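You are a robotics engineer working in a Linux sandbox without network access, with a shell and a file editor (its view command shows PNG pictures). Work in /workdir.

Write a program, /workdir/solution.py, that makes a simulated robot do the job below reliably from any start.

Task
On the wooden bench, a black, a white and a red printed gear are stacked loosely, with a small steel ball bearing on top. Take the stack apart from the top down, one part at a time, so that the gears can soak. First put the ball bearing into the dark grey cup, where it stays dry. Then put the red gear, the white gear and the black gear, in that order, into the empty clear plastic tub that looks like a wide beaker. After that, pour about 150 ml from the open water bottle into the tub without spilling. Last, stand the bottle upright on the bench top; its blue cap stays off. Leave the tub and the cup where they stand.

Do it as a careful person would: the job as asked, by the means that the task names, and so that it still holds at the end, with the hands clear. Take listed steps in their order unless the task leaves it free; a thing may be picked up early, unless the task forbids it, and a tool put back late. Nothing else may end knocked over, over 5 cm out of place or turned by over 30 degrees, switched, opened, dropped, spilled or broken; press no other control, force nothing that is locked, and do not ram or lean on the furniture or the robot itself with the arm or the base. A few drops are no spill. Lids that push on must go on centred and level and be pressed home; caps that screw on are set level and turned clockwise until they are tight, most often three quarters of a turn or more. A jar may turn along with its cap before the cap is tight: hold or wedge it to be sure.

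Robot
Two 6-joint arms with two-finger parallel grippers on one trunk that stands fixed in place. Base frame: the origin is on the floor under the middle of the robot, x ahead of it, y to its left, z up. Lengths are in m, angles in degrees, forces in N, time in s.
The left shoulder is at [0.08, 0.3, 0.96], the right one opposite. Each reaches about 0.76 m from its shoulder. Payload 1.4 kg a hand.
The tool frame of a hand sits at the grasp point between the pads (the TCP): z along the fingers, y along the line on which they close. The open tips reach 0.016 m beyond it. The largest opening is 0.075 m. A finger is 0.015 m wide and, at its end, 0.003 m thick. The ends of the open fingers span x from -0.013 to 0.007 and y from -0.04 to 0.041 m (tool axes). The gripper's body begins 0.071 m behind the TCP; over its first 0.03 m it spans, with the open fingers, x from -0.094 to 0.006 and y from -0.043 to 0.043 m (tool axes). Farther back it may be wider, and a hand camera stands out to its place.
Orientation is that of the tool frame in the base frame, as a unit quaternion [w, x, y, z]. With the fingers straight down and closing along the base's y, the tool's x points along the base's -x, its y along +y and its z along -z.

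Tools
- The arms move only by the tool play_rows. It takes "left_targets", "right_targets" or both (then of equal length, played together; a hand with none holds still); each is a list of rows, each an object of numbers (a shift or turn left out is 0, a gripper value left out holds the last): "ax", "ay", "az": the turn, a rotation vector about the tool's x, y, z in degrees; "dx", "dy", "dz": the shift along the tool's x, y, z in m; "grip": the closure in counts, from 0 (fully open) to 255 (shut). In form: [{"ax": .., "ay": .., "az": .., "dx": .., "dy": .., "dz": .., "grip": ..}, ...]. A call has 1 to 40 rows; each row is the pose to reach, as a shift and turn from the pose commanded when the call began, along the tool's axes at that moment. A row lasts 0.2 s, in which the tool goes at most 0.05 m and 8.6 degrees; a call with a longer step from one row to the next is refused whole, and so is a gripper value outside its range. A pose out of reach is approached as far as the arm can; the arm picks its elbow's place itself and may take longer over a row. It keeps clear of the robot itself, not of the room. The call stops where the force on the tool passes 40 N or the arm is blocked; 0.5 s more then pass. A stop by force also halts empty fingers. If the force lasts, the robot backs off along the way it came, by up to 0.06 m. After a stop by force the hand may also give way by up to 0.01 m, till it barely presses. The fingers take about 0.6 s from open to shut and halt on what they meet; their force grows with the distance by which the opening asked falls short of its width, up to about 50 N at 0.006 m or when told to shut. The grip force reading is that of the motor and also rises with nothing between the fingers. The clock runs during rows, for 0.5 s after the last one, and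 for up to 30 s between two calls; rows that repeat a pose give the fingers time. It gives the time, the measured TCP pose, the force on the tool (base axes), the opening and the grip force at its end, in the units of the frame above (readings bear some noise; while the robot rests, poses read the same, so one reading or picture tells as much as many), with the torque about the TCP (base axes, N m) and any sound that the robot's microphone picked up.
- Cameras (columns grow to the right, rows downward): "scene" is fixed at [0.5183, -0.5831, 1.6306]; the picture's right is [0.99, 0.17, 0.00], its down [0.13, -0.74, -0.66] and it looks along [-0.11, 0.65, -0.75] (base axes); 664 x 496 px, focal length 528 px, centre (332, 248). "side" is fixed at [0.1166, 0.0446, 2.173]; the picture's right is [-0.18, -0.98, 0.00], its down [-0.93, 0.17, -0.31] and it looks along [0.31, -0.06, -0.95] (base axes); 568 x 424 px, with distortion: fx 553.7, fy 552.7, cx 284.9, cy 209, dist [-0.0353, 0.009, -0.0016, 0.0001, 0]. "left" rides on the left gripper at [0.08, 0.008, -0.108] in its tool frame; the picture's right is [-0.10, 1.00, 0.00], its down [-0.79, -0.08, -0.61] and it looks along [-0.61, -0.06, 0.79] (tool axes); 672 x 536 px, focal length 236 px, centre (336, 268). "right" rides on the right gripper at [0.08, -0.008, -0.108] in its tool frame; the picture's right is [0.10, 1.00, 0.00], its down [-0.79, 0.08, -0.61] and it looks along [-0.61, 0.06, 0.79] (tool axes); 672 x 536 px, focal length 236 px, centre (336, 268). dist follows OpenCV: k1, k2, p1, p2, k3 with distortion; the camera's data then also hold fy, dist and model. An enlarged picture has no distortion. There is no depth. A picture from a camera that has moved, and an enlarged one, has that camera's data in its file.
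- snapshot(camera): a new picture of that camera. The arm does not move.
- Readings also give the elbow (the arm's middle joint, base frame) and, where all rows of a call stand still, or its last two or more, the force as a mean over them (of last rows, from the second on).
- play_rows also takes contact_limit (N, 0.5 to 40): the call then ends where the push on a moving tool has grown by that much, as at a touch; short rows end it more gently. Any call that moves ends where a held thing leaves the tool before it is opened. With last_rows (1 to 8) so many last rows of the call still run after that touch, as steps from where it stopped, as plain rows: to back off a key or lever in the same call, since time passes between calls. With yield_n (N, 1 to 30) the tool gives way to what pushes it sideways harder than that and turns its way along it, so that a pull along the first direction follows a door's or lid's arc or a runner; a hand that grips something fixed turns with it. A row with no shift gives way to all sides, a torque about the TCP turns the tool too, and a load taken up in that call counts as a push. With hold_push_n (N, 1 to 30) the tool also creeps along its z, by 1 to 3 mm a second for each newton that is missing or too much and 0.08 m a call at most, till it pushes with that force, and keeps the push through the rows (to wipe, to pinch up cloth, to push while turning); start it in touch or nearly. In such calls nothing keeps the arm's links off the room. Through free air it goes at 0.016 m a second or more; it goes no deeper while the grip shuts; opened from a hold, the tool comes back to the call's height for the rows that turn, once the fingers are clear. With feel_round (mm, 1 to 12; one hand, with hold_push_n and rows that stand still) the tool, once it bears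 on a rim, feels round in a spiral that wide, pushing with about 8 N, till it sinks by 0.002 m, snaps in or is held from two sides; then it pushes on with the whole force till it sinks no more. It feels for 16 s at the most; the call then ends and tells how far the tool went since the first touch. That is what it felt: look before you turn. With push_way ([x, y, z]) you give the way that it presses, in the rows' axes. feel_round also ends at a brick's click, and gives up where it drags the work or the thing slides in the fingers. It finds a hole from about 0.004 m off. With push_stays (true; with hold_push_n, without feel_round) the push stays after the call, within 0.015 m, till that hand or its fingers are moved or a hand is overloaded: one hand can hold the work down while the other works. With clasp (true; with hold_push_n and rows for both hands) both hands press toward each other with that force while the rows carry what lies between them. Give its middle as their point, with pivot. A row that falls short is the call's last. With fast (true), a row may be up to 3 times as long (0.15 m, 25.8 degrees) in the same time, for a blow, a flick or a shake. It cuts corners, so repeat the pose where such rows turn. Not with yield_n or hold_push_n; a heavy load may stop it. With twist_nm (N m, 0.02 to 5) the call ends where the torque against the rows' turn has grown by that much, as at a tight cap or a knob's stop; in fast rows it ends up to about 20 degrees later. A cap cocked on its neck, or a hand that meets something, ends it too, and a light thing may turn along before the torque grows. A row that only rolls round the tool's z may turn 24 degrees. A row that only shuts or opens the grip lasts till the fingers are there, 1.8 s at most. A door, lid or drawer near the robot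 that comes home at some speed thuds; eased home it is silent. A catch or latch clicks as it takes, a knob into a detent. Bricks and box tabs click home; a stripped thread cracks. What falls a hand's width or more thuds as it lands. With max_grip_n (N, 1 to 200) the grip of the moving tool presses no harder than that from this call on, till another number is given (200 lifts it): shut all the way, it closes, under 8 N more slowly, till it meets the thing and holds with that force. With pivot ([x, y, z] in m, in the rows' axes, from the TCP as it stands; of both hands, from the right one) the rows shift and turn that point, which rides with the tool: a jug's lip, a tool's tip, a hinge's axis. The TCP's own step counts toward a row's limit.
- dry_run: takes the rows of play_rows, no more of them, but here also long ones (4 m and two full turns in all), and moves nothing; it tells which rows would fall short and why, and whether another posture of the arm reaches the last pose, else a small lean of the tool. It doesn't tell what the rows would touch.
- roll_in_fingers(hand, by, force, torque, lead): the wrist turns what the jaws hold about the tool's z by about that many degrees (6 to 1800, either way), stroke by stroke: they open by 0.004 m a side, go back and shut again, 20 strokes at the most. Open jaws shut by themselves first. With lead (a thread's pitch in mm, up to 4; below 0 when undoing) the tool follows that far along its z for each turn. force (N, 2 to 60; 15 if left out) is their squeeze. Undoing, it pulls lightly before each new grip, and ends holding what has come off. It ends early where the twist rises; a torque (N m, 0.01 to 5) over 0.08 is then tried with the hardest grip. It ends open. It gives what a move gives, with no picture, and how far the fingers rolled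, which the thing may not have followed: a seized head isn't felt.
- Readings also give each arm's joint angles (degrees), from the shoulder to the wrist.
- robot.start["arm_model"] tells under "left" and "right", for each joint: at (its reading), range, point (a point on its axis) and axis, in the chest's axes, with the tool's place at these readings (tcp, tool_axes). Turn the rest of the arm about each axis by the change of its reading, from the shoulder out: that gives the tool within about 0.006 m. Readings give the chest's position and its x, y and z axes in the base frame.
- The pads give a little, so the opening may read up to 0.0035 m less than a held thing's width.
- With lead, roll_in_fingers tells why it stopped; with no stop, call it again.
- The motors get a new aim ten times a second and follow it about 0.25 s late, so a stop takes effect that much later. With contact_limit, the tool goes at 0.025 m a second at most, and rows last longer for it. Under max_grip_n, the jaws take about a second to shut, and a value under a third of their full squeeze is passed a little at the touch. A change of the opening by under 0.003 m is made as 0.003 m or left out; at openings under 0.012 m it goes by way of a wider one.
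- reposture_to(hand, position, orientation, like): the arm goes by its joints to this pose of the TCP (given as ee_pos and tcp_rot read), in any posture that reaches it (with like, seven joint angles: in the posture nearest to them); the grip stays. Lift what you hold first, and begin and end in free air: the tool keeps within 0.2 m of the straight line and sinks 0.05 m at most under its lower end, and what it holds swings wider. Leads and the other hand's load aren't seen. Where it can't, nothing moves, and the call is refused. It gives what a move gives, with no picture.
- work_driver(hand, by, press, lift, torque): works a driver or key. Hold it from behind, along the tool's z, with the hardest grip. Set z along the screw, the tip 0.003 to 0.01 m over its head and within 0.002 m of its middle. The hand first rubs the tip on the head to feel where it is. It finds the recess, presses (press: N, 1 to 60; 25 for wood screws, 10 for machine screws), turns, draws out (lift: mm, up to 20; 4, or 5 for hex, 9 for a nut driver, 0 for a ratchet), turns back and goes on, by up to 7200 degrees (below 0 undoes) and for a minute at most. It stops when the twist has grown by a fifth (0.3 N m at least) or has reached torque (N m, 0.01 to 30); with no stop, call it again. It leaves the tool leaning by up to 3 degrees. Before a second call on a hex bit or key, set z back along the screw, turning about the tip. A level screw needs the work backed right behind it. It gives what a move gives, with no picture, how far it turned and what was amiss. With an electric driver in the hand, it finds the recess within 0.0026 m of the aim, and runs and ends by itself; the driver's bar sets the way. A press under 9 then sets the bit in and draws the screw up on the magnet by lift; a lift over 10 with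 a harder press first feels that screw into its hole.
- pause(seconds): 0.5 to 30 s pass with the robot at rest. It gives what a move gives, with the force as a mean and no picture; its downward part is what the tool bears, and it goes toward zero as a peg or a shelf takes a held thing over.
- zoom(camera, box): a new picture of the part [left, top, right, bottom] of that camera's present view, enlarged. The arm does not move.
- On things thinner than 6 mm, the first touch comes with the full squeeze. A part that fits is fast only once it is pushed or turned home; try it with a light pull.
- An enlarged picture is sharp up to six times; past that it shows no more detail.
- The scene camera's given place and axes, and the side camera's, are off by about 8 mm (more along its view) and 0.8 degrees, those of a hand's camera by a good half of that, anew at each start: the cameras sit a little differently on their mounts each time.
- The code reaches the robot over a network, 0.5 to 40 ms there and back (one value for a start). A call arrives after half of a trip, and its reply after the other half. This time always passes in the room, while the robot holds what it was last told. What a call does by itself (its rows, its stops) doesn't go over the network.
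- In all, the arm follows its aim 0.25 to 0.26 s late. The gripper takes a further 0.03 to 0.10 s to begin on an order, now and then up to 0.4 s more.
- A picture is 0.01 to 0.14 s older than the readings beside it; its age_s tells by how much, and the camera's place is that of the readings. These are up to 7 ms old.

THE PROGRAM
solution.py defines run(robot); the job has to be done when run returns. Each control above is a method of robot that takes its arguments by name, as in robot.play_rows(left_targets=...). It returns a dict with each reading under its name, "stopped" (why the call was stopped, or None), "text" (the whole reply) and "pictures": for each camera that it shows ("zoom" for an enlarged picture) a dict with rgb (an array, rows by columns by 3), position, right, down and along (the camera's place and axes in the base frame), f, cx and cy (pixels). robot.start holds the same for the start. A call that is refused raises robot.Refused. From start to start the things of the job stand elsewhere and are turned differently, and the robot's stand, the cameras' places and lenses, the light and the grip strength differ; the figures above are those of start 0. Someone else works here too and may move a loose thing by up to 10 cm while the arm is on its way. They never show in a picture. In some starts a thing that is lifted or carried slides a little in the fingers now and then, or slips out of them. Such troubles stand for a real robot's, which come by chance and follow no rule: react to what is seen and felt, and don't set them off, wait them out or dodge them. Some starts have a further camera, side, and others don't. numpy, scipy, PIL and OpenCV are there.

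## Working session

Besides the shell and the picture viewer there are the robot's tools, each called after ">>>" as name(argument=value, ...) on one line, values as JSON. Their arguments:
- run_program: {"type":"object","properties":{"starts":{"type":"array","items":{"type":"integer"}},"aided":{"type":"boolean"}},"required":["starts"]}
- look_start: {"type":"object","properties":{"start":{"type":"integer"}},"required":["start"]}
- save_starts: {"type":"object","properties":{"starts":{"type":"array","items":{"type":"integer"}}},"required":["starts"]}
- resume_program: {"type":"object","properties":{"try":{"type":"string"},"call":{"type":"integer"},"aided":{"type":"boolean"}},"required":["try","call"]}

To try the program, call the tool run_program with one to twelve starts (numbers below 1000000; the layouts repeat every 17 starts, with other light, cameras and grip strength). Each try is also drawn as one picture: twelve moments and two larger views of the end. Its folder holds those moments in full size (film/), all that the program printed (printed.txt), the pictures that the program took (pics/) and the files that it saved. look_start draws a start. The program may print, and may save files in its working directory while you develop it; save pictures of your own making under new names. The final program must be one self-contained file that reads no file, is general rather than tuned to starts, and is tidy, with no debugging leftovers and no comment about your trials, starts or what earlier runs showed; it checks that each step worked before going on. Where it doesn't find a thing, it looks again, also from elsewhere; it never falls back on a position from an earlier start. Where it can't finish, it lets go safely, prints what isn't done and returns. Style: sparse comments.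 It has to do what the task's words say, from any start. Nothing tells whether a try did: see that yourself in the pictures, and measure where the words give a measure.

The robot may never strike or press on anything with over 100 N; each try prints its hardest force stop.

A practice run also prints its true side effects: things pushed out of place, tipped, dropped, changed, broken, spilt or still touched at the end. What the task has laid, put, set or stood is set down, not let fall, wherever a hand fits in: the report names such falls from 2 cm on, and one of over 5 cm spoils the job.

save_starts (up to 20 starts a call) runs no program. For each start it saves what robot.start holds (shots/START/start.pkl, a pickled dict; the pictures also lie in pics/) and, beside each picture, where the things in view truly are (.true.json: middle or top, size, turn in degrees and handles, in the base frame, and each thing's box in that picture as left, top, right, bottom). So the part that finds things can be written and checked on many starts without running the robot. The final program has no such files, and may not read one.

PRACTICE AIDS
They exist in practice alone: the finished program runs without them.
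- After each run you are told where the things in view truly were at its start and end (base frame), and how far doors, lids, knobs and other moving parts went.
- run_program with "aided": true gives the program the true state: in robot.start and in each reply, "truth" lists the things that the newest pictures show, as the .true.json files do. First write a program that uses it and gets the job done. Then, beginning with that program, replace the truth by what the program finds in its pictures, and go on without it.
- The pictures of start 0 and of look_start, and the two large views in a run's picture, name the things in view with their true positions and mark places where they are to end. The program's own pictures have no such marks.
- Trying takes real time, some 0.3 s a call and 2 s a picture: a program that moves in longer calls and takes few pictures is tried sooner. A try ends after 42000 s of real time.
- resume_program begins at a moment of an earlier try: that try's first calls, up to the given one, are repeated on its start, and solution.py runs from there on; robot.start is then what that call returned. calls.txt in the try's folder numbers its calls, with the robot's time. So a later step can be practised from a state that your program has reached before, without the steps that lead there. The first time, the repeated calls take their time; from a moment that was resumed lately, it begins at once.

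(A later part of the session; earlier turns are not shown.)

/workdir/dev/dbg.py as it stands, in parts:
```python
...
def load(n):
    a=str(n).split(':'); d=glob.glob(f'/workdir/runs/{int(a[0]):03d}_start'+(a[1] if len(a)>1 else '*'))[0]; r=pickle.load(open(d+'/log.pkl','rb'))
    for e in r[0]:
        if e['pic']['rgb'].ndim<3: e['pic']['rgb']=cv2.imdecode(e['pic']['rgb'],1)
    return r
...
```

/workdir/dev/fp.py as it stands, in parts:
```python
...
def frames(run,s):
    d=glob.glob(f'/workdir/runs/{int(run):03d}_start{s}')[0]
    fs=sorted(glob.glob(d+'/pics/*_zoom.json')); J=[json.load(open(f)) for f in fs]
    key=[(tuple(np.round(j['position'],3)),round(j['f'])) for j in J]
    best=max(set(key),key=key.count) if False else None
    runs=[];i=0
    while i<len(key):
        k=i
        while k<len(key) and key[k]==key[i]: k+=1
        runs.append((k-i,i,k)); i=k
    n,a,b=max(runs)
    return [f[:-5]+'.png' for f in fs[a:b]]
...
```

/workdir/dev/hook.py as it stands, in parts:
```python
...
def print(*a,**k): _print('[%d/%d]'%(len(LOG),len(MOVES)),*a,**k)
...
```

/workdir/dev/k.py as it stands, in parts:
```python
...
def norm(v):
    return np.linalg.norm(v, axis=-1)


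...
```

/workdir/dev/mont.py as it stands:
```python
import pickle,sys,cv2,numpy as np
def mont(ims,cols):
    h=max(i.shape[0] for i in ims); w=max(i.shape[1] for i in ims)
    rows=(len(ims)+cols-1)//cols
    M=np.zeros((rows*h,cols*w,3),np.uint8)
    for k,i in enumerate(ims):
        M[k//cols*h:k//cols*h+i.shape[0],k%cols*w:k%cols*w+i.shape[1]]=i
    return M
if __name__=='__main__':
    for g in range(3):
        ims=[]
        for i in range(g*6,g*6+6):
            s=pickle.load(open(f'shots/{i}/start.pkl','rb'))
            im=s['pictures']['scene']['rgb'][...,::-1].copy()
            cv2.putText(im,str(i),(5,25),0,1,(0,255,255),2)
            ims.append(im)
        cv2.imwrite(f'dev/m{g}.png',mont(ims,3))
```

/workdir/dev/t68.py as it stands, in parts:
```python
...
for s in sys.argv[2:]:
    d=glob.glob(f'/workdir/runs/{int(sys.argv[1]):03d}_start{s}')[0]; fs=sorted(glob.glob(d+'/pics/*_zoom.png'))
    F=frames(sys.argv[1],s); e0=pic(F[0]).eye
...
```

View /workdir/dev/a.png

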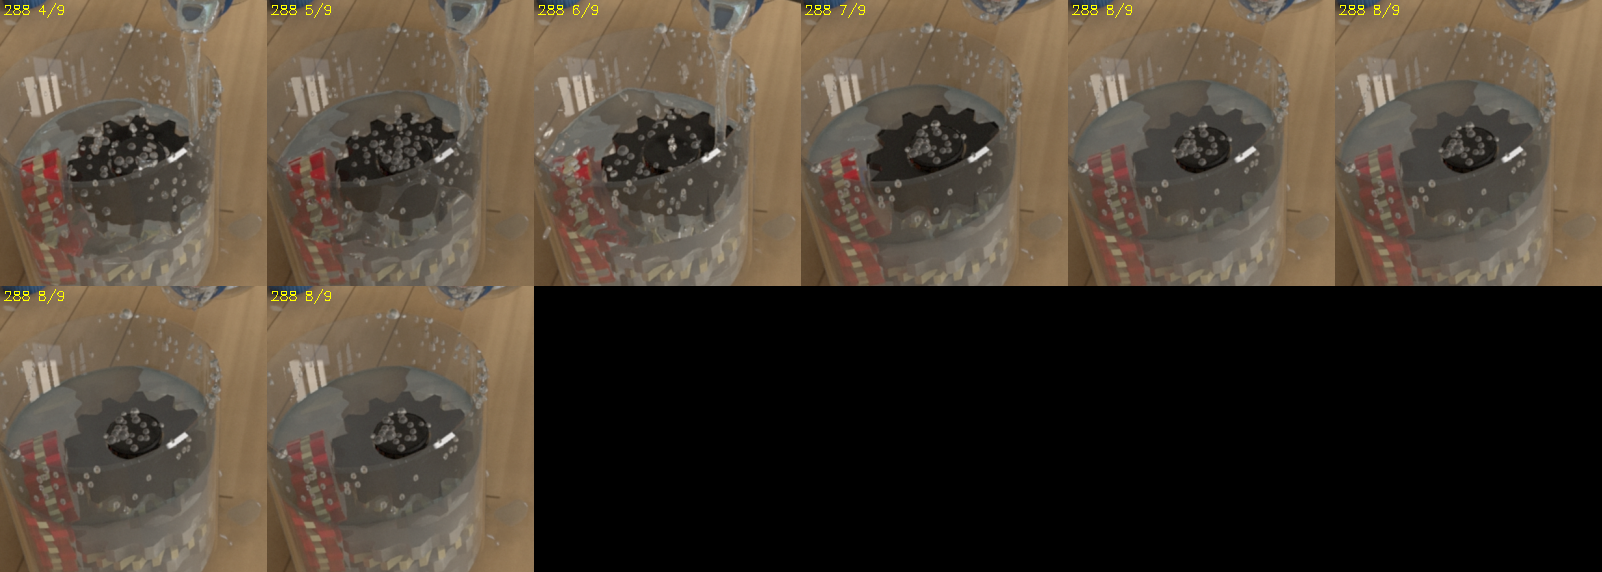

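```bash
cd /workdir/dev; cat > t69.py <<'EOF'
# t69.py cols run... : first and last fill frame of every try
import sys,glob,json,cv2,numpy as np
from fp import frames
from mont import mont
def both(d):
    run,s=d.split('/')[-1].split('_start'); fs=sorted(glob.glob(d+'/pics/*_zoom.png')); F=frames(run,s)
    J=lambda f:json.load(open(f[:-4]+'.json')); e0=np.array(J(F[0])['position']); f0=J(F[0])['f']
    same=[f for f in fs if np.linalg.norm(np.array(J(f)['position'])-e0)<.002 and abs(J(f)['f']/f0-1)<.03]
    return s,same
ims=[]; cols=int(sys.argv[1])
for r in sys.argv[2:]:
    for d in sorted(glob.glob(f'/workdir/runs/{int(r):03d}_start*')):
        s,same=both(d); pair=[]
        for f in (same[0],same[-1]):
            im=cv2.imread(f)[::-1,::-1]; im=np.clip(255*(im/255.)**.7,0,255).astype(np.uint8)[130:520,150:520]
            k=1600/cols/2/370; pair.append(cv2.resize(im,None,fx=k,fy=k,interpolation=cv2.INTER_AREA))
        im=np.hstack(pair); cv2.putText(im,s,(3,14),0,.5,(0,255,255),1); im[:,-2:]=0; ims.append(im)
cv2.imwrite('a.png',mont(ims,cols))
EOF
python3 t69.py 5 29 31 36 39 45
```

```text
(no output)
```

View /workdir/dev/a.png

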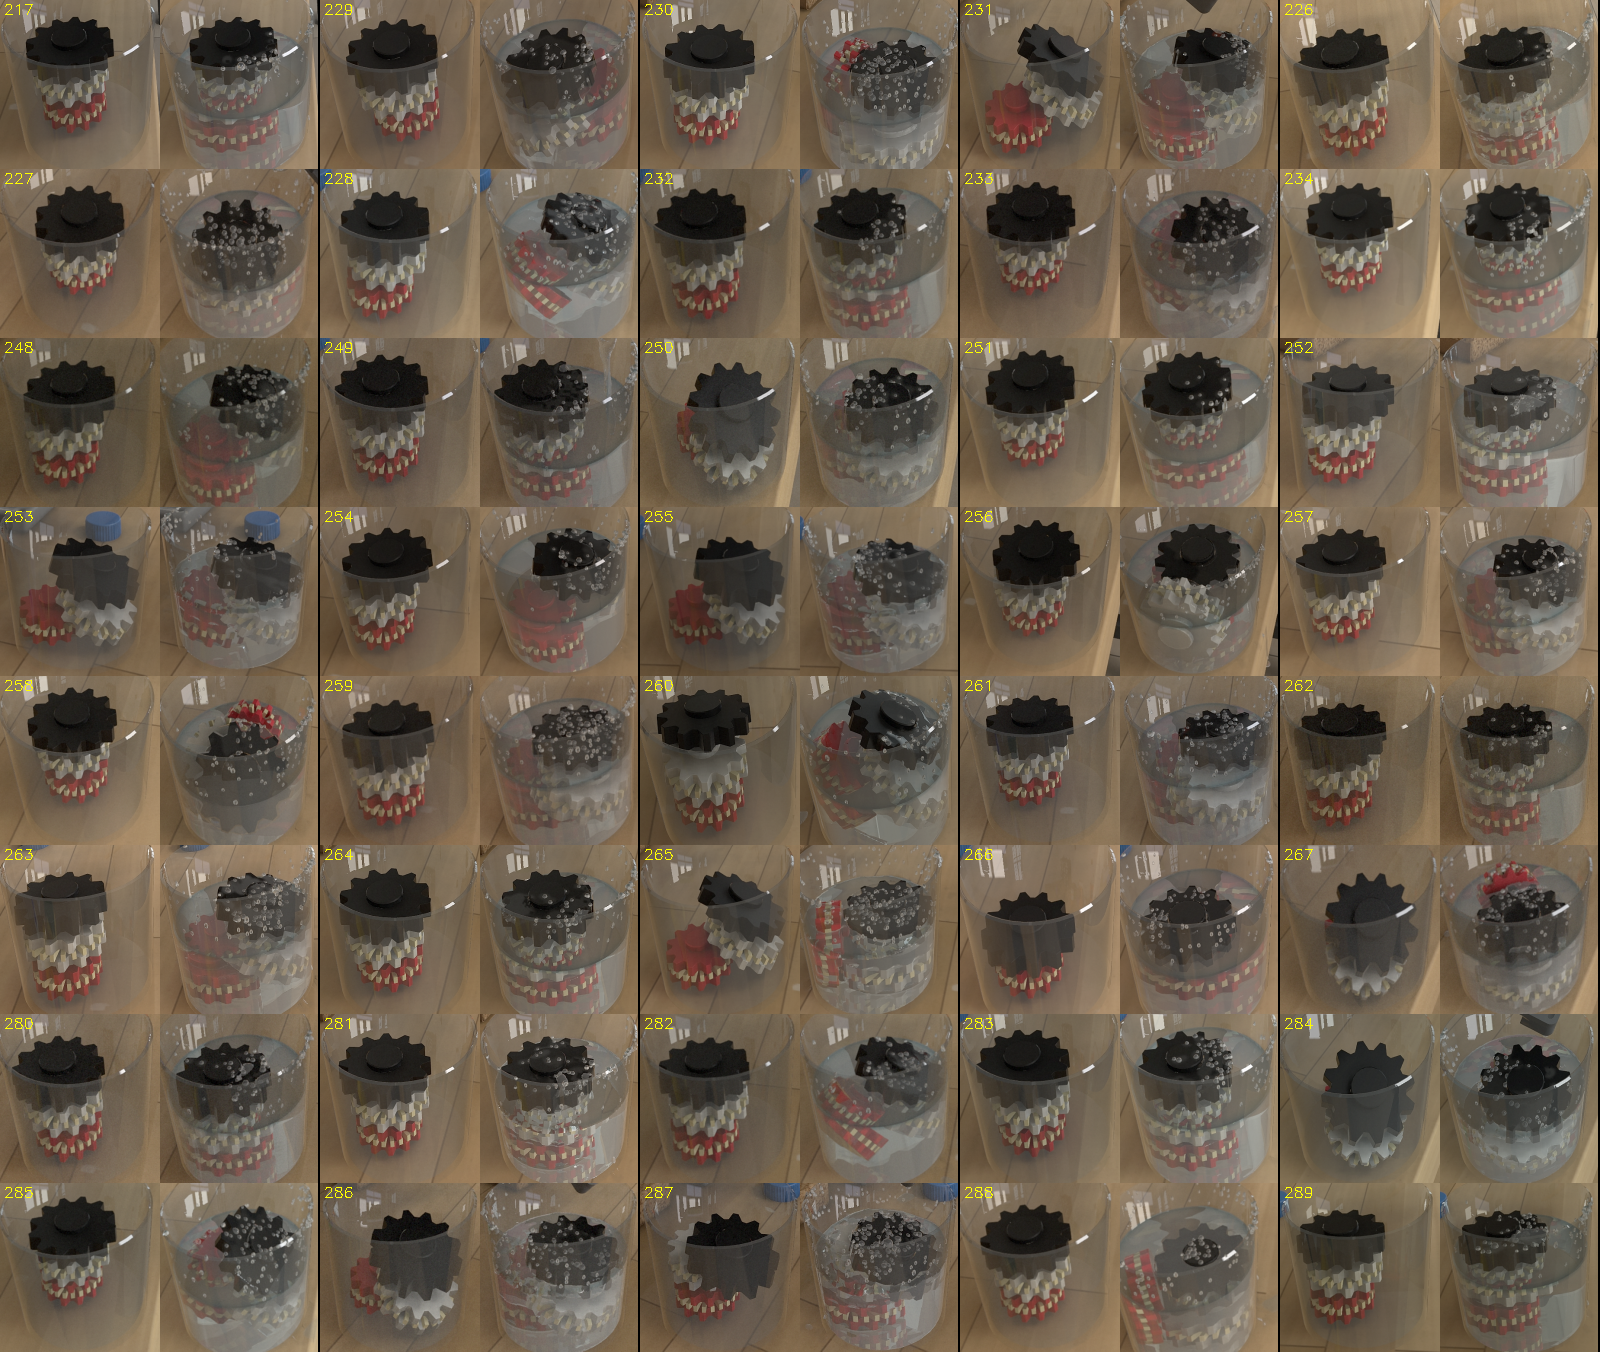

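```bash
cd /workdir/dev; awk '{d=$2-p; p=$2; printf "%s%s:%.1f ", $1, ($4=="zoom"?"z":($4=="pause"?"P":"")), d}' ../runs/045_start283/calls.txt; echo; tail -2 ../runs/045_start283/calls.txt; python3 - <<'EOF'
import pickle,glob,numpy as np
# largest forces per phase in hook logs
res={}
for d in sorted(glob.glob('/workdir/runs/04[1-3]*/log.pkl')+glob.glob('/workdir/runs/036*/log.pkl')):
    M=pickle.load(open(d,'rb'))[1]
    for name,kw,r,w in M:
        if name!='play_rows': continue
        side='left' if 'left_targets' in kw else 'right'; rows=kw[side+'_targets']
        res.setdefault((w,'grip' if 'grip' in rows[0] else 'move'),[]).append(np.linalg.norm(r[side+'_ft_force']))
for k,v in sorted(res.items(),key=lambda kv:-max(kv[1]))[:10]: print(k,len(v),np.sort(v)[-4:].round(0),np.median(v).round(0))
EOF
```

```text
1:4.0 2:1.8 3:1.4 4z:0.0 5:4.2 6:1.5 7:1.3 8z:0.0 9z:0.1 10z:0.3 11z:0.1 12z:0.7 13z:0.1 14z:0.1 15:0.8 16:2.9 17z:0.0 18z:0.6 19:3.1 20z:0.0 21z:0.4 22z:0.1 23z:0.4 24z:0.0 25:1.4 26:4.7 27z:0.0 28:3.5 29z:0.0 30:2.8 31:2.5 32:2.5 33z:0.0 34:2.9 35:2.5 36z:0.0 37:1.6 38:1.1 39:1.3 40:3.0 41z:0.0 42:2.8 43z:0.0 44z:0.1 45:3.4 46:2.9 47:1.4 48:0.8 49:2.1 50:1.5 51:3.6 52z:0.0 53z:0.1 54z:0.1 55z:0.6 56z:0.1 57z:0.0 58z:0.2 59z:0.1 60:0.9 61:5.8 62z:0.0 63:3.1 64z:0.0 65:2.8 66z:0.0 67:2.8 68:2.5 69z:0.0 70:2.2 71:1.1 72:1.3 73:5.5 74z:0.0 75:2.8 76z:0.0 77z:0.2 78:3.5 79:3.0 80:1.3 81:5.5 82:1.4 83:0.9 84:1.2 85:1.1 86:0.9 87:1.1 88:2.1 89z:0.0 90z:0.1 91:1.1 92:3.4 93z:0.0 94z:0.1 95z:0.1 96z:0.1 97:1.3 98:6.0 99z:0.0 100:3.0 101z:0.1 102:2.7 103:2.6 104z:0.0 105:2.8 106:2.5 107z:0.0 108:2.6 109:2.5 110:1.9 111:1.1 112:1.5 113:5.2 114z:0.0 115:3.0 116:2.5 117:2.5 118z:0.0 119z:0.1 120z:0.1 121:3.4 122:2.9 123:1.3 124:1.3 125:2.1 126z:0.0 127z:0.1 128:3.1 129:3.1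 130z:0.1 131z:0.0 132z:0.1 133z:0.5 134z:0.1 135z:0.1 136:1.2 137:2.5 138z:0.0 139:2.7 140z:0.0 141z:0.1 142:0.9 143:8.4 144z:0.0 145:2.8 146:2.5 147z:0.0 148:2.8 149z:0.0 150:2.8 151:2.5 152:2.5 153z:0.0 154:2.6 155:2.5 156:2.5 157:2.5 158:2.5 159:2.5 160:2.5 161:1.5 162:1.1 163:1.5 164:6.0 165z:0.0 166:2.8 167z:0.0 168z:0.1 169z:0.1 170:3.2 171:2.9 172:2.5 173:1.3 174:1.5 175:1.9 176z:0.0 177z:0.1 178:3.7 179:3.1 180z:0.1 181z:0.1 182z:0.0 183z:0.5 184z:0.2 185z:0.0 186:1.2 187:2.5 188z:0.0 189:2.7 190z:0.0 191:1.0 192:4.6 193z:0.0 194:3.0 195z:0.0 196:2.8 197:2.5 198z:0.0 199:2.9 200z:0.0 201:3.0 202:2.5 203:1.1 204:1.7 205:1.3 206:2.3 207z:0.0 208:5.0 209:1.2 210:5.2 211z:0.0 212z:0.2 213:4.5 214z:0.0 215:2.0 216z:0.1 217:1.7 218z:0.0 219:1.4 220:0.8 221z:0.0 222z:0.0 223:0.8 224z:0.0 225:0.7 226z:0.0 227:0.7 228z:0.0 229:0.8 230z:0.0 231:0.7 232z:0.0 233:0.8 234z:0.0 235:0.7 236z:0.0 237:0.7 238z:0.0 239:0.8 240z:0.0 241:0.7 242z:0.0 243:0.7 244z:0.0 245:0.8 246z:0.0 247:0.7 248z:0.0 249:0.8 250z:0.0 251:0.8 252z:0.0 253:0.7 254z:0.1 255:0.7 256z:0.0 257:0.8 258z:0.0 259:0.7 260z:0.0 261:0.9 262P:3.0 263z:0.0 264P:1.1 265z:0.0 266P:1.1 267z:0.0 268:8.0 269:5.3 270:0.7 271z:0.0 272:0.9 273:4.9 274:3.9 275:1.1 276:1.3 277:1.7 278:2.3 279:4.4 280z:0.0 
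279 389.1 s play_rows
280 389.1 s zoom
('take white', 'move') 283 [15. 16. 16. 17.] 4.0
('take black', 'move') 379 [15. 15. 15. 17.] 3.0
('take bearing', 'move') 276 [14. 14. 15. 16.] 5.0
('take red', 'move') 313 [15. 16. 16. 16.] 4.0
('fill ', 'move') 414 [14. 14. 15. 16.] 7.0
('put black', 'move') 129 [11. 11. 12. 16.] 3.0
('put white', 'move') 137 [13. 13. 13. 16.] 3.0
('put red', 'move') 170 [14. 14. 15. 16.] 3.0
('take_bottle ', 'move') 200 [ 9.  9. 11. 16.] 2.0
('come_over black', 'move') 87 [11. 12. 12. 15.] 4.0
```

```bash
cd /workdir/dev; cat > pr44.py <<'EOF'


def run(robot):
    r = robot.start
    for k in ("right_ee_pos", "right_ft_force", "right_gripper_width", "left_ft_force", "stopped"):
        print(k, r.get(k))
    print(r["text"][:700])
    robot.snapshot(camera="right")
EOF
cp pr44.py ../solution.py
```

```text
(no output)
```

>>> resume_program(try="045_start283", call=81)

```text
start 283: the program ran to its end; ended at 118 s after 1 calls; force stops 1, the hardest at 40 N; side effects: gear red is still touched; soak tub is still touched; picture: runs/046_start283/film.png
truly, at the start (base frame, m): ball bearing middle [0.49, 0.02, 0.907], turned -90.0 degrees; grey bead cup middle [0.443, 0.147, 0.888], turned 87.0 degrees; red printed gear middle [0.49, 0.02, 0.894], turned -90.0 degrees; clear soak tub middle [0.437, -0.21, 0.888], turned 78.0 degrees; white printed gear middle [0.49, 0.02, 0.874], turned -90.0 degrees; black printed gear middle [0.49, 0.02, 0.857], turned -90.0 degrees; distilled water bottle middle [0.521, -0.091, 0.944], turned -5.0 degrees; finishing bench top top [0.63, 0.16, 0.85], turned -90.0 degrees; lid middle [0.55, -0.33, 0.858], turned -90.0 degrees; support scrap middle [0.645, 0.173, 0.86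], turned -97.0 degrees; sponge middle [0.68, 0.29, 0.866]; yellow scrap tray middle [0.675, 0.165, 0.87], turned 0.0 degrees; support scrap middle [0.675, 0.165, 0.86], turned -88.0 degrees; tools drawer middle [0.573, 0.41, 0.652], slid to 0.0 (shut 0.0, open 0.38); support scrap middle [0.705, 0.157, 0.86], turned -79.0 degrees; kitchen scale tare button middle [0.664, 0.525, 0.869], slid to -0.0 (shut 0.0, open 0.002)
truly, at the end (base frame, m): ball bearing middle [0.443, 0.146, 0.857], turned -86.0 degrees; grey bead cup middle [0.443, 0.144, 0.888], turned 87.0 degrees; red printed gear middle [0.451, -0.207, 0.877], turned -115.0 degrees; clear soak tub middle [0.437, -0.209, 0.888], turned 78.0 degrees; white printed gear middle [0.49, 0.02, 0.874], turned -90.0 degrees; black printed gear middle [0.49, 0.02, 0.857], turned -90.0 degrees; distilled water bottle middle [0.521, -0.091, 0.944], turned -5.0 degrees; finishing bench top top [0.63, 0.16, 0.85], turned -90.0 degrees; lid middle [0.55, -0.33, 0.858], turned -90.0 degrees; brass insert of the grey block middle [0.675, -0.13, 0.866], slid to 0.0 (shut 0.0, open 0.006); grey printed block middle [0.675, -0.13, 0.857], turned -90.0 degrees; sanding block middle [0.69, -0.24, 0.865], turned -5.0 degrees; brass insert of the green block middle [0.665, -0.05, 0.866], slid to 0.0 (shut 0.0, open 0.006); green printed block middle [0.665, -0.05, 0.857], turned -90.0 degrees; grey printed cover plate middle [0.68, -0.345, 0.86], turned 0.0 degrees; white filament offcut middle [0.635, -0.41, 0.851], turned -110.0 degrees
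truly, parts that move: tools drawer slides from 0 (shut) to 380 (open) mm: 0 at the start, 0 to 0 on the way, 0 at the end; kitchen scale tare button slides from 0 (shut) to 2 (open) mm: -0 at the start, -0 to -0 on the way, -0 at the end; brass insert of the grey block slides from 0 (shut) to 6 (open) mm: 0 at the start, 0 to 0 on the way, 0 at the end; brass insert of the green block slides from 0 (shut) to 6 (open) mm: 0 at the start, 0 to 0 on the way, 0 at the end; brass insert of the white block slides from 0 (shut) to 6 (open) mm: 0 at the start, 0 to 0 on the way, 0 at the end
right_ee_pos [0.4478, -0.2071, 0.8908]
right_ft_force [-2.4, -0.1, 3.6]
right_gripper_width 0.043
left_ft_force [1.0, -0.3, 0.6]
stopped None
clock: 117.8
left_ee_pos: [0.2803, 0.3986, 0.9992]
left_tcp_rot: [0.177, -0.087, 0.98, 0.011]
left_ft_force: [1.0, -0.3, 0.6]
left_mean force: [1.51, -0.03, 0.48]
left_ft_torque: [0.03, -0.07, 0.06]
left_gripper_width: 0.0003
left_grasp_force: 0.1
left_joint angles: [-25.5, -15.4, 0.0, 113.4, 62.5, 84.2, -14.4]
left_elbow: [0.015, 0.2781, 1.2149]
right_ee_pos: [0.4478, -0.2071, 0.8908]
right_tcp_rot: [0.263, -0.092, 0.96, 0.025]
right_ft_force: [-2.4, -0.1, 3.6]
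right_mean force: [-2.28, -0.31, 3.1]
right_ft_torque: [0.02, 0.19, -0.01]
right_gripper_width: 0.043
right_grasp_force: 0.0
right_joint angles: [13.8, 13.4, 0.0, 112.9, 23.1, 91.5, 2.4]
right_elbow: [0.1389, -0.281, 1.217]
right joi
```

>>> resume_program(try="045_start283", call=80)

```text
start 283: the program ran to its end; ended at 112 s after 1 calls; force stops 1, the hardest at 40 N; side effects: gear red is still touched; soak tub is still touched; picture: runs/047_start283/film.png
truly, at the start (base frame, m): ball bearing middle [0.49, 0.02, 0.907], turned -90.0 degrees; grey bead cup middle [0.443, 0.147, 0.888], turned 87.0 degrees; red printed gear middle [0.49, 0.02, 0.894], turned -90.0 degrees; clear soak tub middle [0.437, -0.21, 0.888], turned 78.0 degrees; white printed gear middle [0.49, 0.02, 0.874], turned -90.0 degrees; black printed gear middle [0.49, 0.02, 0.857], turned -90.0 degrees; distilled water bottle middle [0.521, -0.091, 0.944], turned -5.0 degrees; finishing bench top top [0.63, 0.16, 0.85], turned -90.0 degrees; lid middle [0.55, -0.33, 0.858], turned -90.0 degrees; support scrap middle [0.645, 0.173, 0.86], turned -97.0 degrees; sponge middle [0.68, 0.29, 0.866]; yellow scrap tray middle [0.675, 0.165, 0.87], turned 0.0 degrees; support scrap middle [0.675, 0.165, 0.86], turned -88.0 degrees; tools drawer middle [0.573, 0.41, 0.652], slid to 0.0 (shut 0.0, open 0.38); support scrap middle [0.705, 0.157, 0.86], turned -79.0 degrees; kitchen scale tare button middle [0.664, 0.525, 0.869], slid to -0.0 (shut 0.0, open 0.002)
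truly, at the end (base frame, m): ball bearing middle [0.443, 0.146, 0.857], turned -86.0 degrees; grey bead cup middle [0.443, 0.144, 0.888], turned 87.0 degrees; red printed gear middle [0.451, -0.207, 0.877], turned -115.0 degrees; clear soak tub middle [0.437, -0.209, 0.888], turned 78.0 degrees; white printed gear middle [0.49, 0.02, 0.874], turned -90.0 degrees; black printed gear middle [0.49, 0.02, 0.857], turned -90.0 degrees; distilled water bottle middle [0.521, -0.091, 0.944], turned -5.0 degrees; finishing bench top top [0.63, 0.16, 0.85], turned -90.0 degrees; lid middle [0.55, -0.33, 0.858], turned -90.0 degrees; brass insert of the grey block middle [0.675, -0.13, 0.866], slid to 0.0 (shut 0.0, open 0.006); grey printed block middle [0.675, -0.13, 0.857], turned -90.0 degrees; sanding block middle [0.69, -0.24, 0.865], turned -5.0 degrees; brass insert of the green block middle [0.665, -0.05, 0.866], slid to 0.0 (shut 0.0, open 0.006); green printed block middle [0.665, -0.05, 0.857], turned -90.0 degrees; grey printed cover plate middle [0.68, -0.345, 0.86], turned 0.0 degrees; white filament offcut middle [0.635, -0.41, 0.851], turned -110.0 degrees
truly, parts that move: tools drawer slides from 0 (shut) to 380 (open) mm: 0 at the start, 0 to 0 on the way, 0 at the end; kitchen scale tare button slides from 0 (shut) to 2 (open) mm: -0 at the start, -0 to -0 on the way, -0 at the end; brass insert of the grey block slides from 0 (shut) to 6 (open) mm: 0 at the start, 0 to 0 on the way, 0 at the end; brass insert of the green block slides from 0 (shut) to 6 (open) mm: 0 at the start, 0 to 0 on the way, 0 at the end; brass insert of the white block slides from 0 (shut) to 6 (open) mm: 0 at the start, 0 to 0 on the way, 0 at the end
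right_ee_pos [0.4474, -0.2067, 0.8905]
right_ft_force [-0.8, -0.2, 3.3]
right_gripper_width 0.0427
left_ft_force [1.1, -0.3, 0.6]
stopped None
clock: 112.3
left_ee_pos: [0.2804, 0.3986, 0.9992]
left_tcp_rot: [0.177, -0.087, 0.98, 0.011]
left_ft_force: [1.1, -0.3, 0.6]
left_ft_torque: [0.06, -0.09, 0.04]
left_gripper_width: 0.0003
left_grasp_force: 0.0
left_joint angles: [-25.5, -15.4, 0.0, 113.3, 62.5, 84.2, -14.4]
left_elbow: [0.015, 0.2781, 1.2151]
right_ee_pos: [0.4474, -0.2067, 0.8905]
right_tcp_rot: [0.263, -0.093, 0.96, 0.025]
right_ft_force: [-0.8, -0.2, 3.3]
right_ft_torque: [0.02, 0.18, 0.04]
right_gripper_width: 0.0427
right_grasp_force: 20.2
right_joint angles: [13.9, 13.4, 0.0, 112.9, 23.1, 91.5, 2.5]
right_elbow: [0.1391, -0.2799, 1.2171]
right joints allow a turn about the tool's z of: [120.0, -120.0]
chest position:
```

```bash
cd /workdir/dev; cp final_v2.py ../solution.py; ls -d ../runs/04[6-9]*; ls ../runs/047*/pics | tail -3
```

```text
../runs/046_start283
../runs/047_start283
099_right.json
099_right.png
```

```bash
cd /workdir/dev; cat > ../solution.py <<'EOF'
def run(robot):
    r = robot.start
    print(r["stopped"], r["right_ft_force"], r["left_ft_force"], r["text"][-300:])
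EOF
```

```text
(no output)
```

>>> resume_program(try="045_start283", call=69)

```text
start 283: the program ran to its end; ended at 91 s after 0 calls; force stops 1, the hardest at 40 N; side effects: none; picture: runs/048_start283/film.png
truly, at the start (base frame, m): ball bearing middle [0.49, 0.02, 0.907], turned -90.0 degrees; grey bead cup middle [0.443, 0.147, 0.888], turned 87.0 degrees; red printed gear middle [0.49, 0.02, 0.894], turned -90.0 degrees; clear soak tub middle [0.437, -0.21, 0.888], turned 78.0 degrees; white printed gear middle [0.49, 0.02, 0.874], turned -90.0 degrees; black printed gear middle [0.49, 0.02, 0.857], turned -90.0 degrees; distilled water bottle middle [0.521, -0.091, 0.944], turned -5.0 degrees; finishing bench top top [0.63, 0.16, 0.85], turned -90.0 degrees; lid middle [0.55, -0.33, 0.858], turned -90.0 degrees; support scrap middle [0.645, 0.173, 0.86], turned -97.0 degrees; sponge middle [0.68, 0.29, 0.866]; yellow scrap tray middle [0.675, 0.165, 0.87], turned 0.0 degrees; support scrap middle [0.675, 0.165, 0.86], turned -88.0 degrees; tools drawer middle [0.573, 0.41, 0.652], slid to 0.0 (shut 0.0, open 0.38); support scrap middle [0.705, 0.157, 0.86], turned -79.0 degrees; kitchen scale tare button middle [0.664, 0.525, 0.869], slid to -0.0 (shut 0.0, open 0.002)
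truly, at the end (base frame, m): ball bearing middle [0.443, 0.146, 0.857], turned -86.0 degrees; grey bead cup middle [0.443, 0.144, 0.888], turned 87.0 degrees; red printed gear middle [0.49, 0.02, 0.894], turned -90.0 degrees; clear soak tub middle [0.437, -0.21, 0.888], turned 78.0 degrees; white printed gear middle [0.49, 0.02, 0.874], turned -90.0 degrees; black printed gear middle [0.49, 0.02, 0.857], turned -90.0 degrees; distilled water bottle middle [0.521, -0.091, 0.944], turned -5.0 degrees; finishing bench top top [0.63, 0.16, 0.85], turned -90.0 degrees; brass insert of the white block middle [0.67, 0.03, 0.866], slid to 0.0 (shut 0.0, open 0.006); white printed block middle [0.67, 0.03, 0.857], turned -90.0 degrees; brass insert of the green block middle [0.665, -0.05, 0.866], slid to 0.0 (shut 0.0, open 0.006); green printed block middle [0.665, -0.05, 0.857], turned -90.0 degrees; support scrap middle [0.645, 0.173, 0.86], turned -97.0 degrees; brass insert of the grey block middle [0.675, -0.13, 0.866], slid to 0.0 (shut 0.0, open 0.006); yellow scrap tray middle [0.675, 0.165, 0.87], turned 0.0 degrees; support scrap middle [0.675, 0.165, 0.86], turned -88.0 degrees
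truly, parts that move: tools drawer slides from 0 (shut) to 380 (open) mm: 0 at the start, 0 to 0 on the way, 0 at the end; kitchen scale tare button slides from 0 (shut) to 2 (open) mm: -0 at the start, -0 to -0 on the way, -0 at the end; brass insert of the grey block slides from 0 (shut) to 6 (open) mm: 0 at the start, 0 to 0 on the way, 0 at the end; brass insert of the green block slides from 0 (shut) to 6 (open) mm: 0 at the start, 0 to 0 on the way, 0 at the end; brass insert of the white block slides from 0 (shut) to 6 (open) mm: 0 at the start, 0 to 0 on the way, 0 at the end
None [4.5, 3.6, 1.4] [2.1, 0.0, 1.5] 4.39 times; it has an f, cx and cy of its own
```

```bash
cd /workdir/dev; cp final_v2.py ../solution.py
```

```text
(no output)
```

```bash
cd /workdir/dev; cat > ../solution.py <<'EOF'
def run(robot):
    r = robot.start
    print(r["stopped"], r["right_ft_force"], r["left_ft_force"], r["left_ee_pos"], r["left_gripper_width"])
EOF
```

```text
(no output)
```

>>> resume_program(try="045_start283", call=39)

```text
start 283: the program ran to its end; ended at 51 s after 0 calls; force stops 0; side effects: bearing is still touched; picture: runs/049_start283/film.png
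truly, at the start (base frame, m): ball bearing middle [0.49, 0.02, 0.907], turned -90.0 degrees; grey bead cup middle [0.443, 0.147, 0.888], turned 87.0 degrees; red printed gear middle [0.49, 0.02, 0.894], turned -90.0 degrees; clear soak tub middle [0.437, -0.21, 0.888], turned 78.0 degrees; white printed gear middle [0.49, 0.02, 0.874], turned -90.0 degrees; black printed gear middle [0.49, 0.02, 0.857], turned -90.0 degrees; distilled water bottle middle [0.521, -0.091, 0.944], turned -5.0 degrees; finishing bench top top [0.63, 0.16, 0.85], turned -90.0 degrees; lid middle [0.55, -0.33, 0.858], turned -90.0 degrees; support scrap middle [0.645, 0.173, 0.86], turned -97.0 degrees; sponge middle [0.68, 0.29, 0.866]; yellow scrap tray middle [0.675, 0.165, 0.87], turned 0.0 degrees; support scrap middle [0.675, 0.165, 0.86], turned -88.0 degrees; tools drawer middle [0.573, 0.41, 0.652], slid to 0.0 (shut 0.0, open 0.38); support scrap middle [0.705, 0.157, 0.86], turned -79.0 degrees; kitchen scale tare button middle [0.664, 0.525, 0.869], slid to -0.0 (shut 0.0, open 0.002)
truly, at the end (base frame, m): ball bearing middle [0.482, 0.024, 0.971], turned -90.0 degrees; grey bead cup middle [0.443, 0.147, 0.888], turned 87.0 degrees; red printed gear middle [0.49, 0.02, 0.894], turned -90.0 degrees; clear soak tub middle [0.437, -0.21, 0.888], turned 78.0 degrees; white printed gear middle [0.49, 0.02, 0.874], turned -90.0 degrees; black printed gear middle [0.49, 0.02, 0.857], turned -90.0 degrees; distilled water bottle middle [0.521, -0.091, 0.944], turned -5.0 degrees; finishing bench top top [0.63, 0.16, 0.85], turned -90.0 degrees; brass insert of the white block middle [0.67, 0.03, 0.866], slid to 0.0 (shut 0.0, open 0.006); white printed block middle [0.67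, 0.03, 0.857], turned -90.0 degrees; brass insert of the green block middle [0.665, -0.05, 0.866], slid to 0.0 (shut 0.0, open 0.006); green printed block middle [0.665, -0.05, 0.857], turned -90.0 degrees; support scrap middle [0.645, 0.173, 0.86], turned -97.0 degrees; yellow scrap tray middle [0.675, 0.165, 0.87], turned 0.0 degrees; support scrap middle [0.675, 0.165, 0.86], turned -88.0 degrees; brass insert of the grey block middle [0.675, -0.13, 0.866], slid to 0.0 (shut 0.0, open 0.006)
truly, parts that move: tools drawer slides from 0 (shut) to 380 (open) mm: 0 at the start, 0 to 0 on the way, 0 at the end; kitchen scale tare button slides from 0 (shut) to 2 (open) mm: -0 at the start, -0 to -0 on the way, -0 at the end; brass insert of the grey block slides from 0 (shut) to 6 (open) mm: 0 at the start, 0 to 0 on the way, 0 at the end; brass insert of the green block slides from 0 (shut) to 6 (open) mm: 0 at the start, 0 to 0 on the way, 0 at the end; brass insert of the white block slides from 0 (shut) to 6 (open) mm: 0 at the start, 0 to 0 on the way, 0 at the end
None [1.6, -0.3, 1.1] [-2.3, 0.7, -2.5] [0.4834, 0.0366, 0.9737] 0.0206
```

```bash
cd /workdir/dev; cp final_v2.py ../solution.py; python3 - <<'EOF'
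import pickle,glob,collections
c=collections.Counter()
for d in sorted(glob.glob('/workdir/runs/0[2-4]*/log.pkl')):
    try: M=pickle.load(open(d,'rb'))[1]
    except Exception: continue
    for m in M:
        if len(m)>3 and m[2].get('stopped'): c[(m[3],str(m[2]['stopped'])[:70],d.split('/')[3])]+=1
for k,v in list(c.items())[-14:]: print(k,v)
EOF
```

```text
(' ', 'stopped in row 12 (right hand): the force on the tool passed its limit', '022_start10') 1
(' ', 'stopped in row 6 (right hand): the force on the tool passed its limit ', '022_start10') 1
('take_bottle ', 'stopped in row 5 (right hand): the held thing left the tool; the comma', '030_start218') 1
('set_down bottle', 'stopped in row 17 (right hand): the arm was blocked; the commanded pos', '030_start218') 6
('take_bottle ', 'stopped in row 5 (right hand): the held thing left the tool; the comma', '031_start234') 1
('take white', 'stopped in row 1 (right hand): the held thing left the tool; the comma', '035_start244') 1
```

```bash
cd /workdir/dev; cat > ../solution.py <<'EOF'
def run(robot):
    r = robot.start
    print(r["stopped"], r["right_ft_force"], r["left_ft_force"], r["left_ee_pos"], r["left_gripper_width"])
    r = robot.play_rows(left_targets=[{"grip": 163}])
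    print(r["stopped"], r["left_ft_force"], r["left_ee_pos"], r["left_gripper_width"], r["text"][:150], r["text"][-200:])
EOF
```

```text
(no output)
```

>>> resume_program(try="045_start283", call=47)

```text
start 283: the program ran to its end; ended at 65 s after 1 calls; force stops 1, the hardest at 40 N; side effects: bead cup is still touched; picture: runs/050_start283/film.png
truly, at the start (base frame, m): ball bearing middle [0.49, 0.02, 0.907], turned -90.0 degrees; grey bead cup middle [0.443, 0.147, 0.888], turned 87.0 degrees; red printed gear middle [0.49, 0.02, 0.894], turned -90.0 degrees; clear soak tub middle [0.437, -0.21, 0.888], turned 78.0 degrees; white printed gear middle [0.49, 0.02, 0.874], turned -90.0 degrees; black printed gear middle [0.49, 0.02, 0.857], turned -90.0 degrees; distilled water bottle middle [0.521, -0.091, 0.944], turned -5.0 degrees; finishing bench top top [0.63, 0.16, 0.85], turned -90.0 degrees; lid middle [0.55, -0.33, 0.858], turned -90.0 degrees; support scrap middle [0.645, 0.173, 0.86], turned -97.0 degrees; sponge middle [0.68, 0.29, 0.866]; yellow scrap tray middle [0.675, 0.165, 0.87], turned 0.0 degrees; support scrap middle [0.675, 0.165, 0.86], turned -88.0 degrees; tools drawer middle [0.573, 0.41, 0.652], slid to 0.0 (shut 0.0, open 0.38); support scrap middle [0.705, 0.157, 0.86], turned -79.0 degrees; kitchen scale tare button middle [0.664, 0.525, 0.869], slid to -0.0 (shut 0.0, open 0.002)
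truly, at the end (base frame, m): ball bearing middle [0.443, 0.146, 0.858], turned -86.0 degrees; grey bead cup middle [0.444, 0.144, 0.888], turned 87.0 degrees; red printed gear middle [0.49, 0.02, 0.894], turned -90.0 degrees; clear soak tub middle [0.437, -0.21, 0.888], turned 78.0 degrees; white printed gear middle [0.49, 0.02, 0.874], turned -90.0 degrees; black printed gear middle [0.49, 0.02, 0.857], turned -90.0 degrees; distilled water bottle middle [0.521, -0.091, 0.944], turned -5.0 degrees; finishing bench top top [0.63, 0.16, 0.85], turned -90.0 degrees; support scrap middle [0.645, 0.173, 0.86], turned -97.0 degrees; yellow scrap tray middle [0.675, 0.165, 0.87], turned 0.0 degrees; support scrap middle [0.675, 0.165, 0.86], turned -88.0 degrees; white printed block middle [0.67, 0.03, 0.857], turned -90.0 degrees; support scrap middle [0.705, 0.157, 0.86], turned -79.0 degrees; sponge middle [0.68, 0.29, 0.866]; green printed block middle [0.665, -0.05, 0.857], turned -90.0 degrees; lid middle [0.55, -0.33, 0.858], turned -90.0 degrees
truly, parts that move: tools drawer slides from 0 (shut) to 380 (open) mm: 0 at the start, 0 to 0 on the way, 0 at the end; kitchen scale tare button slides from 0 (shut) to 2 (open) mm: -0 at the start, -0 to -0 on the way, -0 at the end
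None [1.4, -0.3, 0.9] [3.2, -2.4, 2.3] [0.4442, 0.1529, 0.8916] 0.0206
stopped in row 1 (left hand): the force on the tool passed its limit at 40 N (the readings are from after the stop); the commanded pose is now the measured one [0.7, 0.3, 0.5] [0.4457, 0.1499, 0.8943] 0.0269 clock: 65.1
left_ee_pos: [0.4457, 0.1499, 0.8943]
left_tcp_rot: [0.174, 0.269, 0.946, -0.055]
left_ft_force: [0.7, 0.3, 0.5]
left_mean force: [1.53, - 0]]
stops so far: 1, the hardest at 40 N
stopped in row 1 (left hand): the force on the tool passed its limit at 40 N (the readings are from after the stop); the commanded pose is now the measured one
```

```bash
cd /workdir/dev; cp final_v2.py ../solution.py
```

```text
(no output)
```

```bash
cd /workdir/dev; cmp ../solution.py final_v2.py; python3 t68.py 45 280 281 282 283 284 285 286 287 288 289; python3 - <<'EOF'
import cv2,numpy as np
a=cv2.imread('/workdir/dev/a1.png'); b=cv2.imread('/workdir/dev/a2.png')
b=np.vstack([b[0:280],b[490:770]]); b=cv2.resize(b,(a.shape[1],int(b.shape[0]*a.shape[1]/b.shape[1])))
cv2.imwrite('/workdir/dev/a.png',cv2.resize(np.vstack([a,b]),None,fx=.85,fy=.85,interpolation=cv2.INTER_AREA))
EOF
```

```text
(no output)
```

View /workdir/dev/a.png

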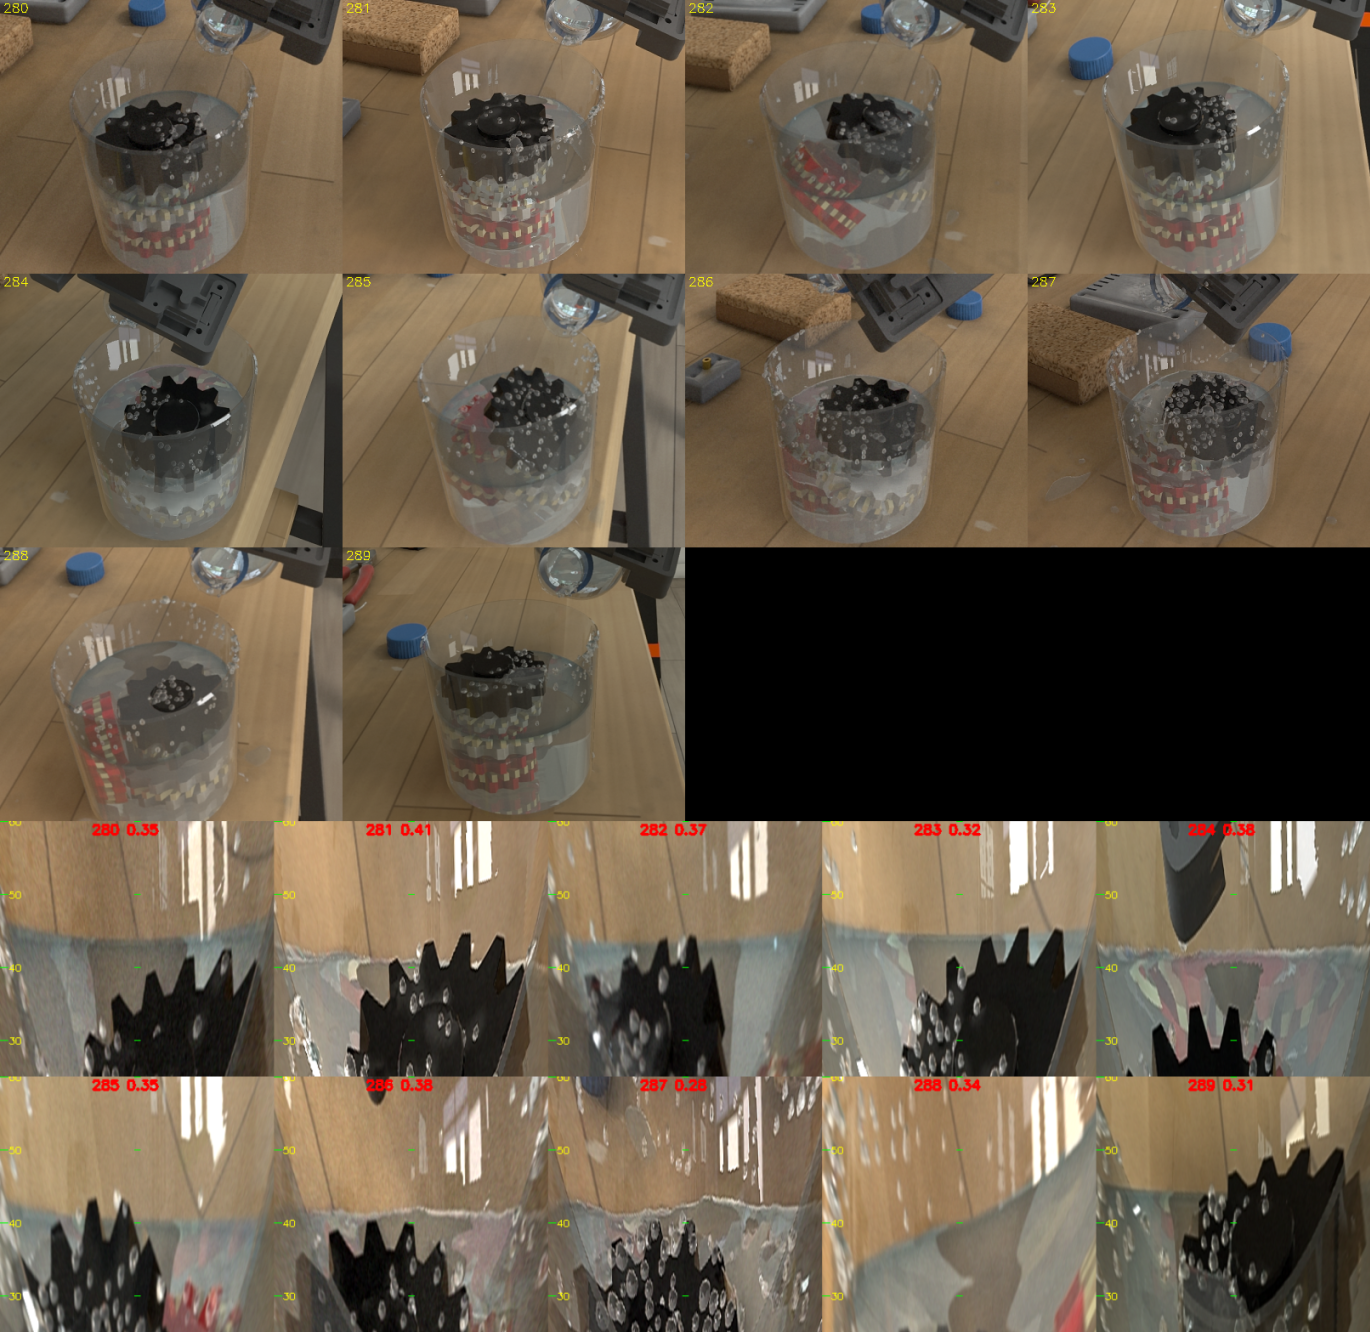

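```bash
cd /workdir/dev; python3 t67.py 45 280 281 282 283 284 285 286 287 288 289; python3 -c "
import cv2,numpy as np
a=cv2.imread('a.png'); cv2.imwrite('a.png',np.vstack([a[70:640],a[840:1410]]))"
```

```text
(no output)
```

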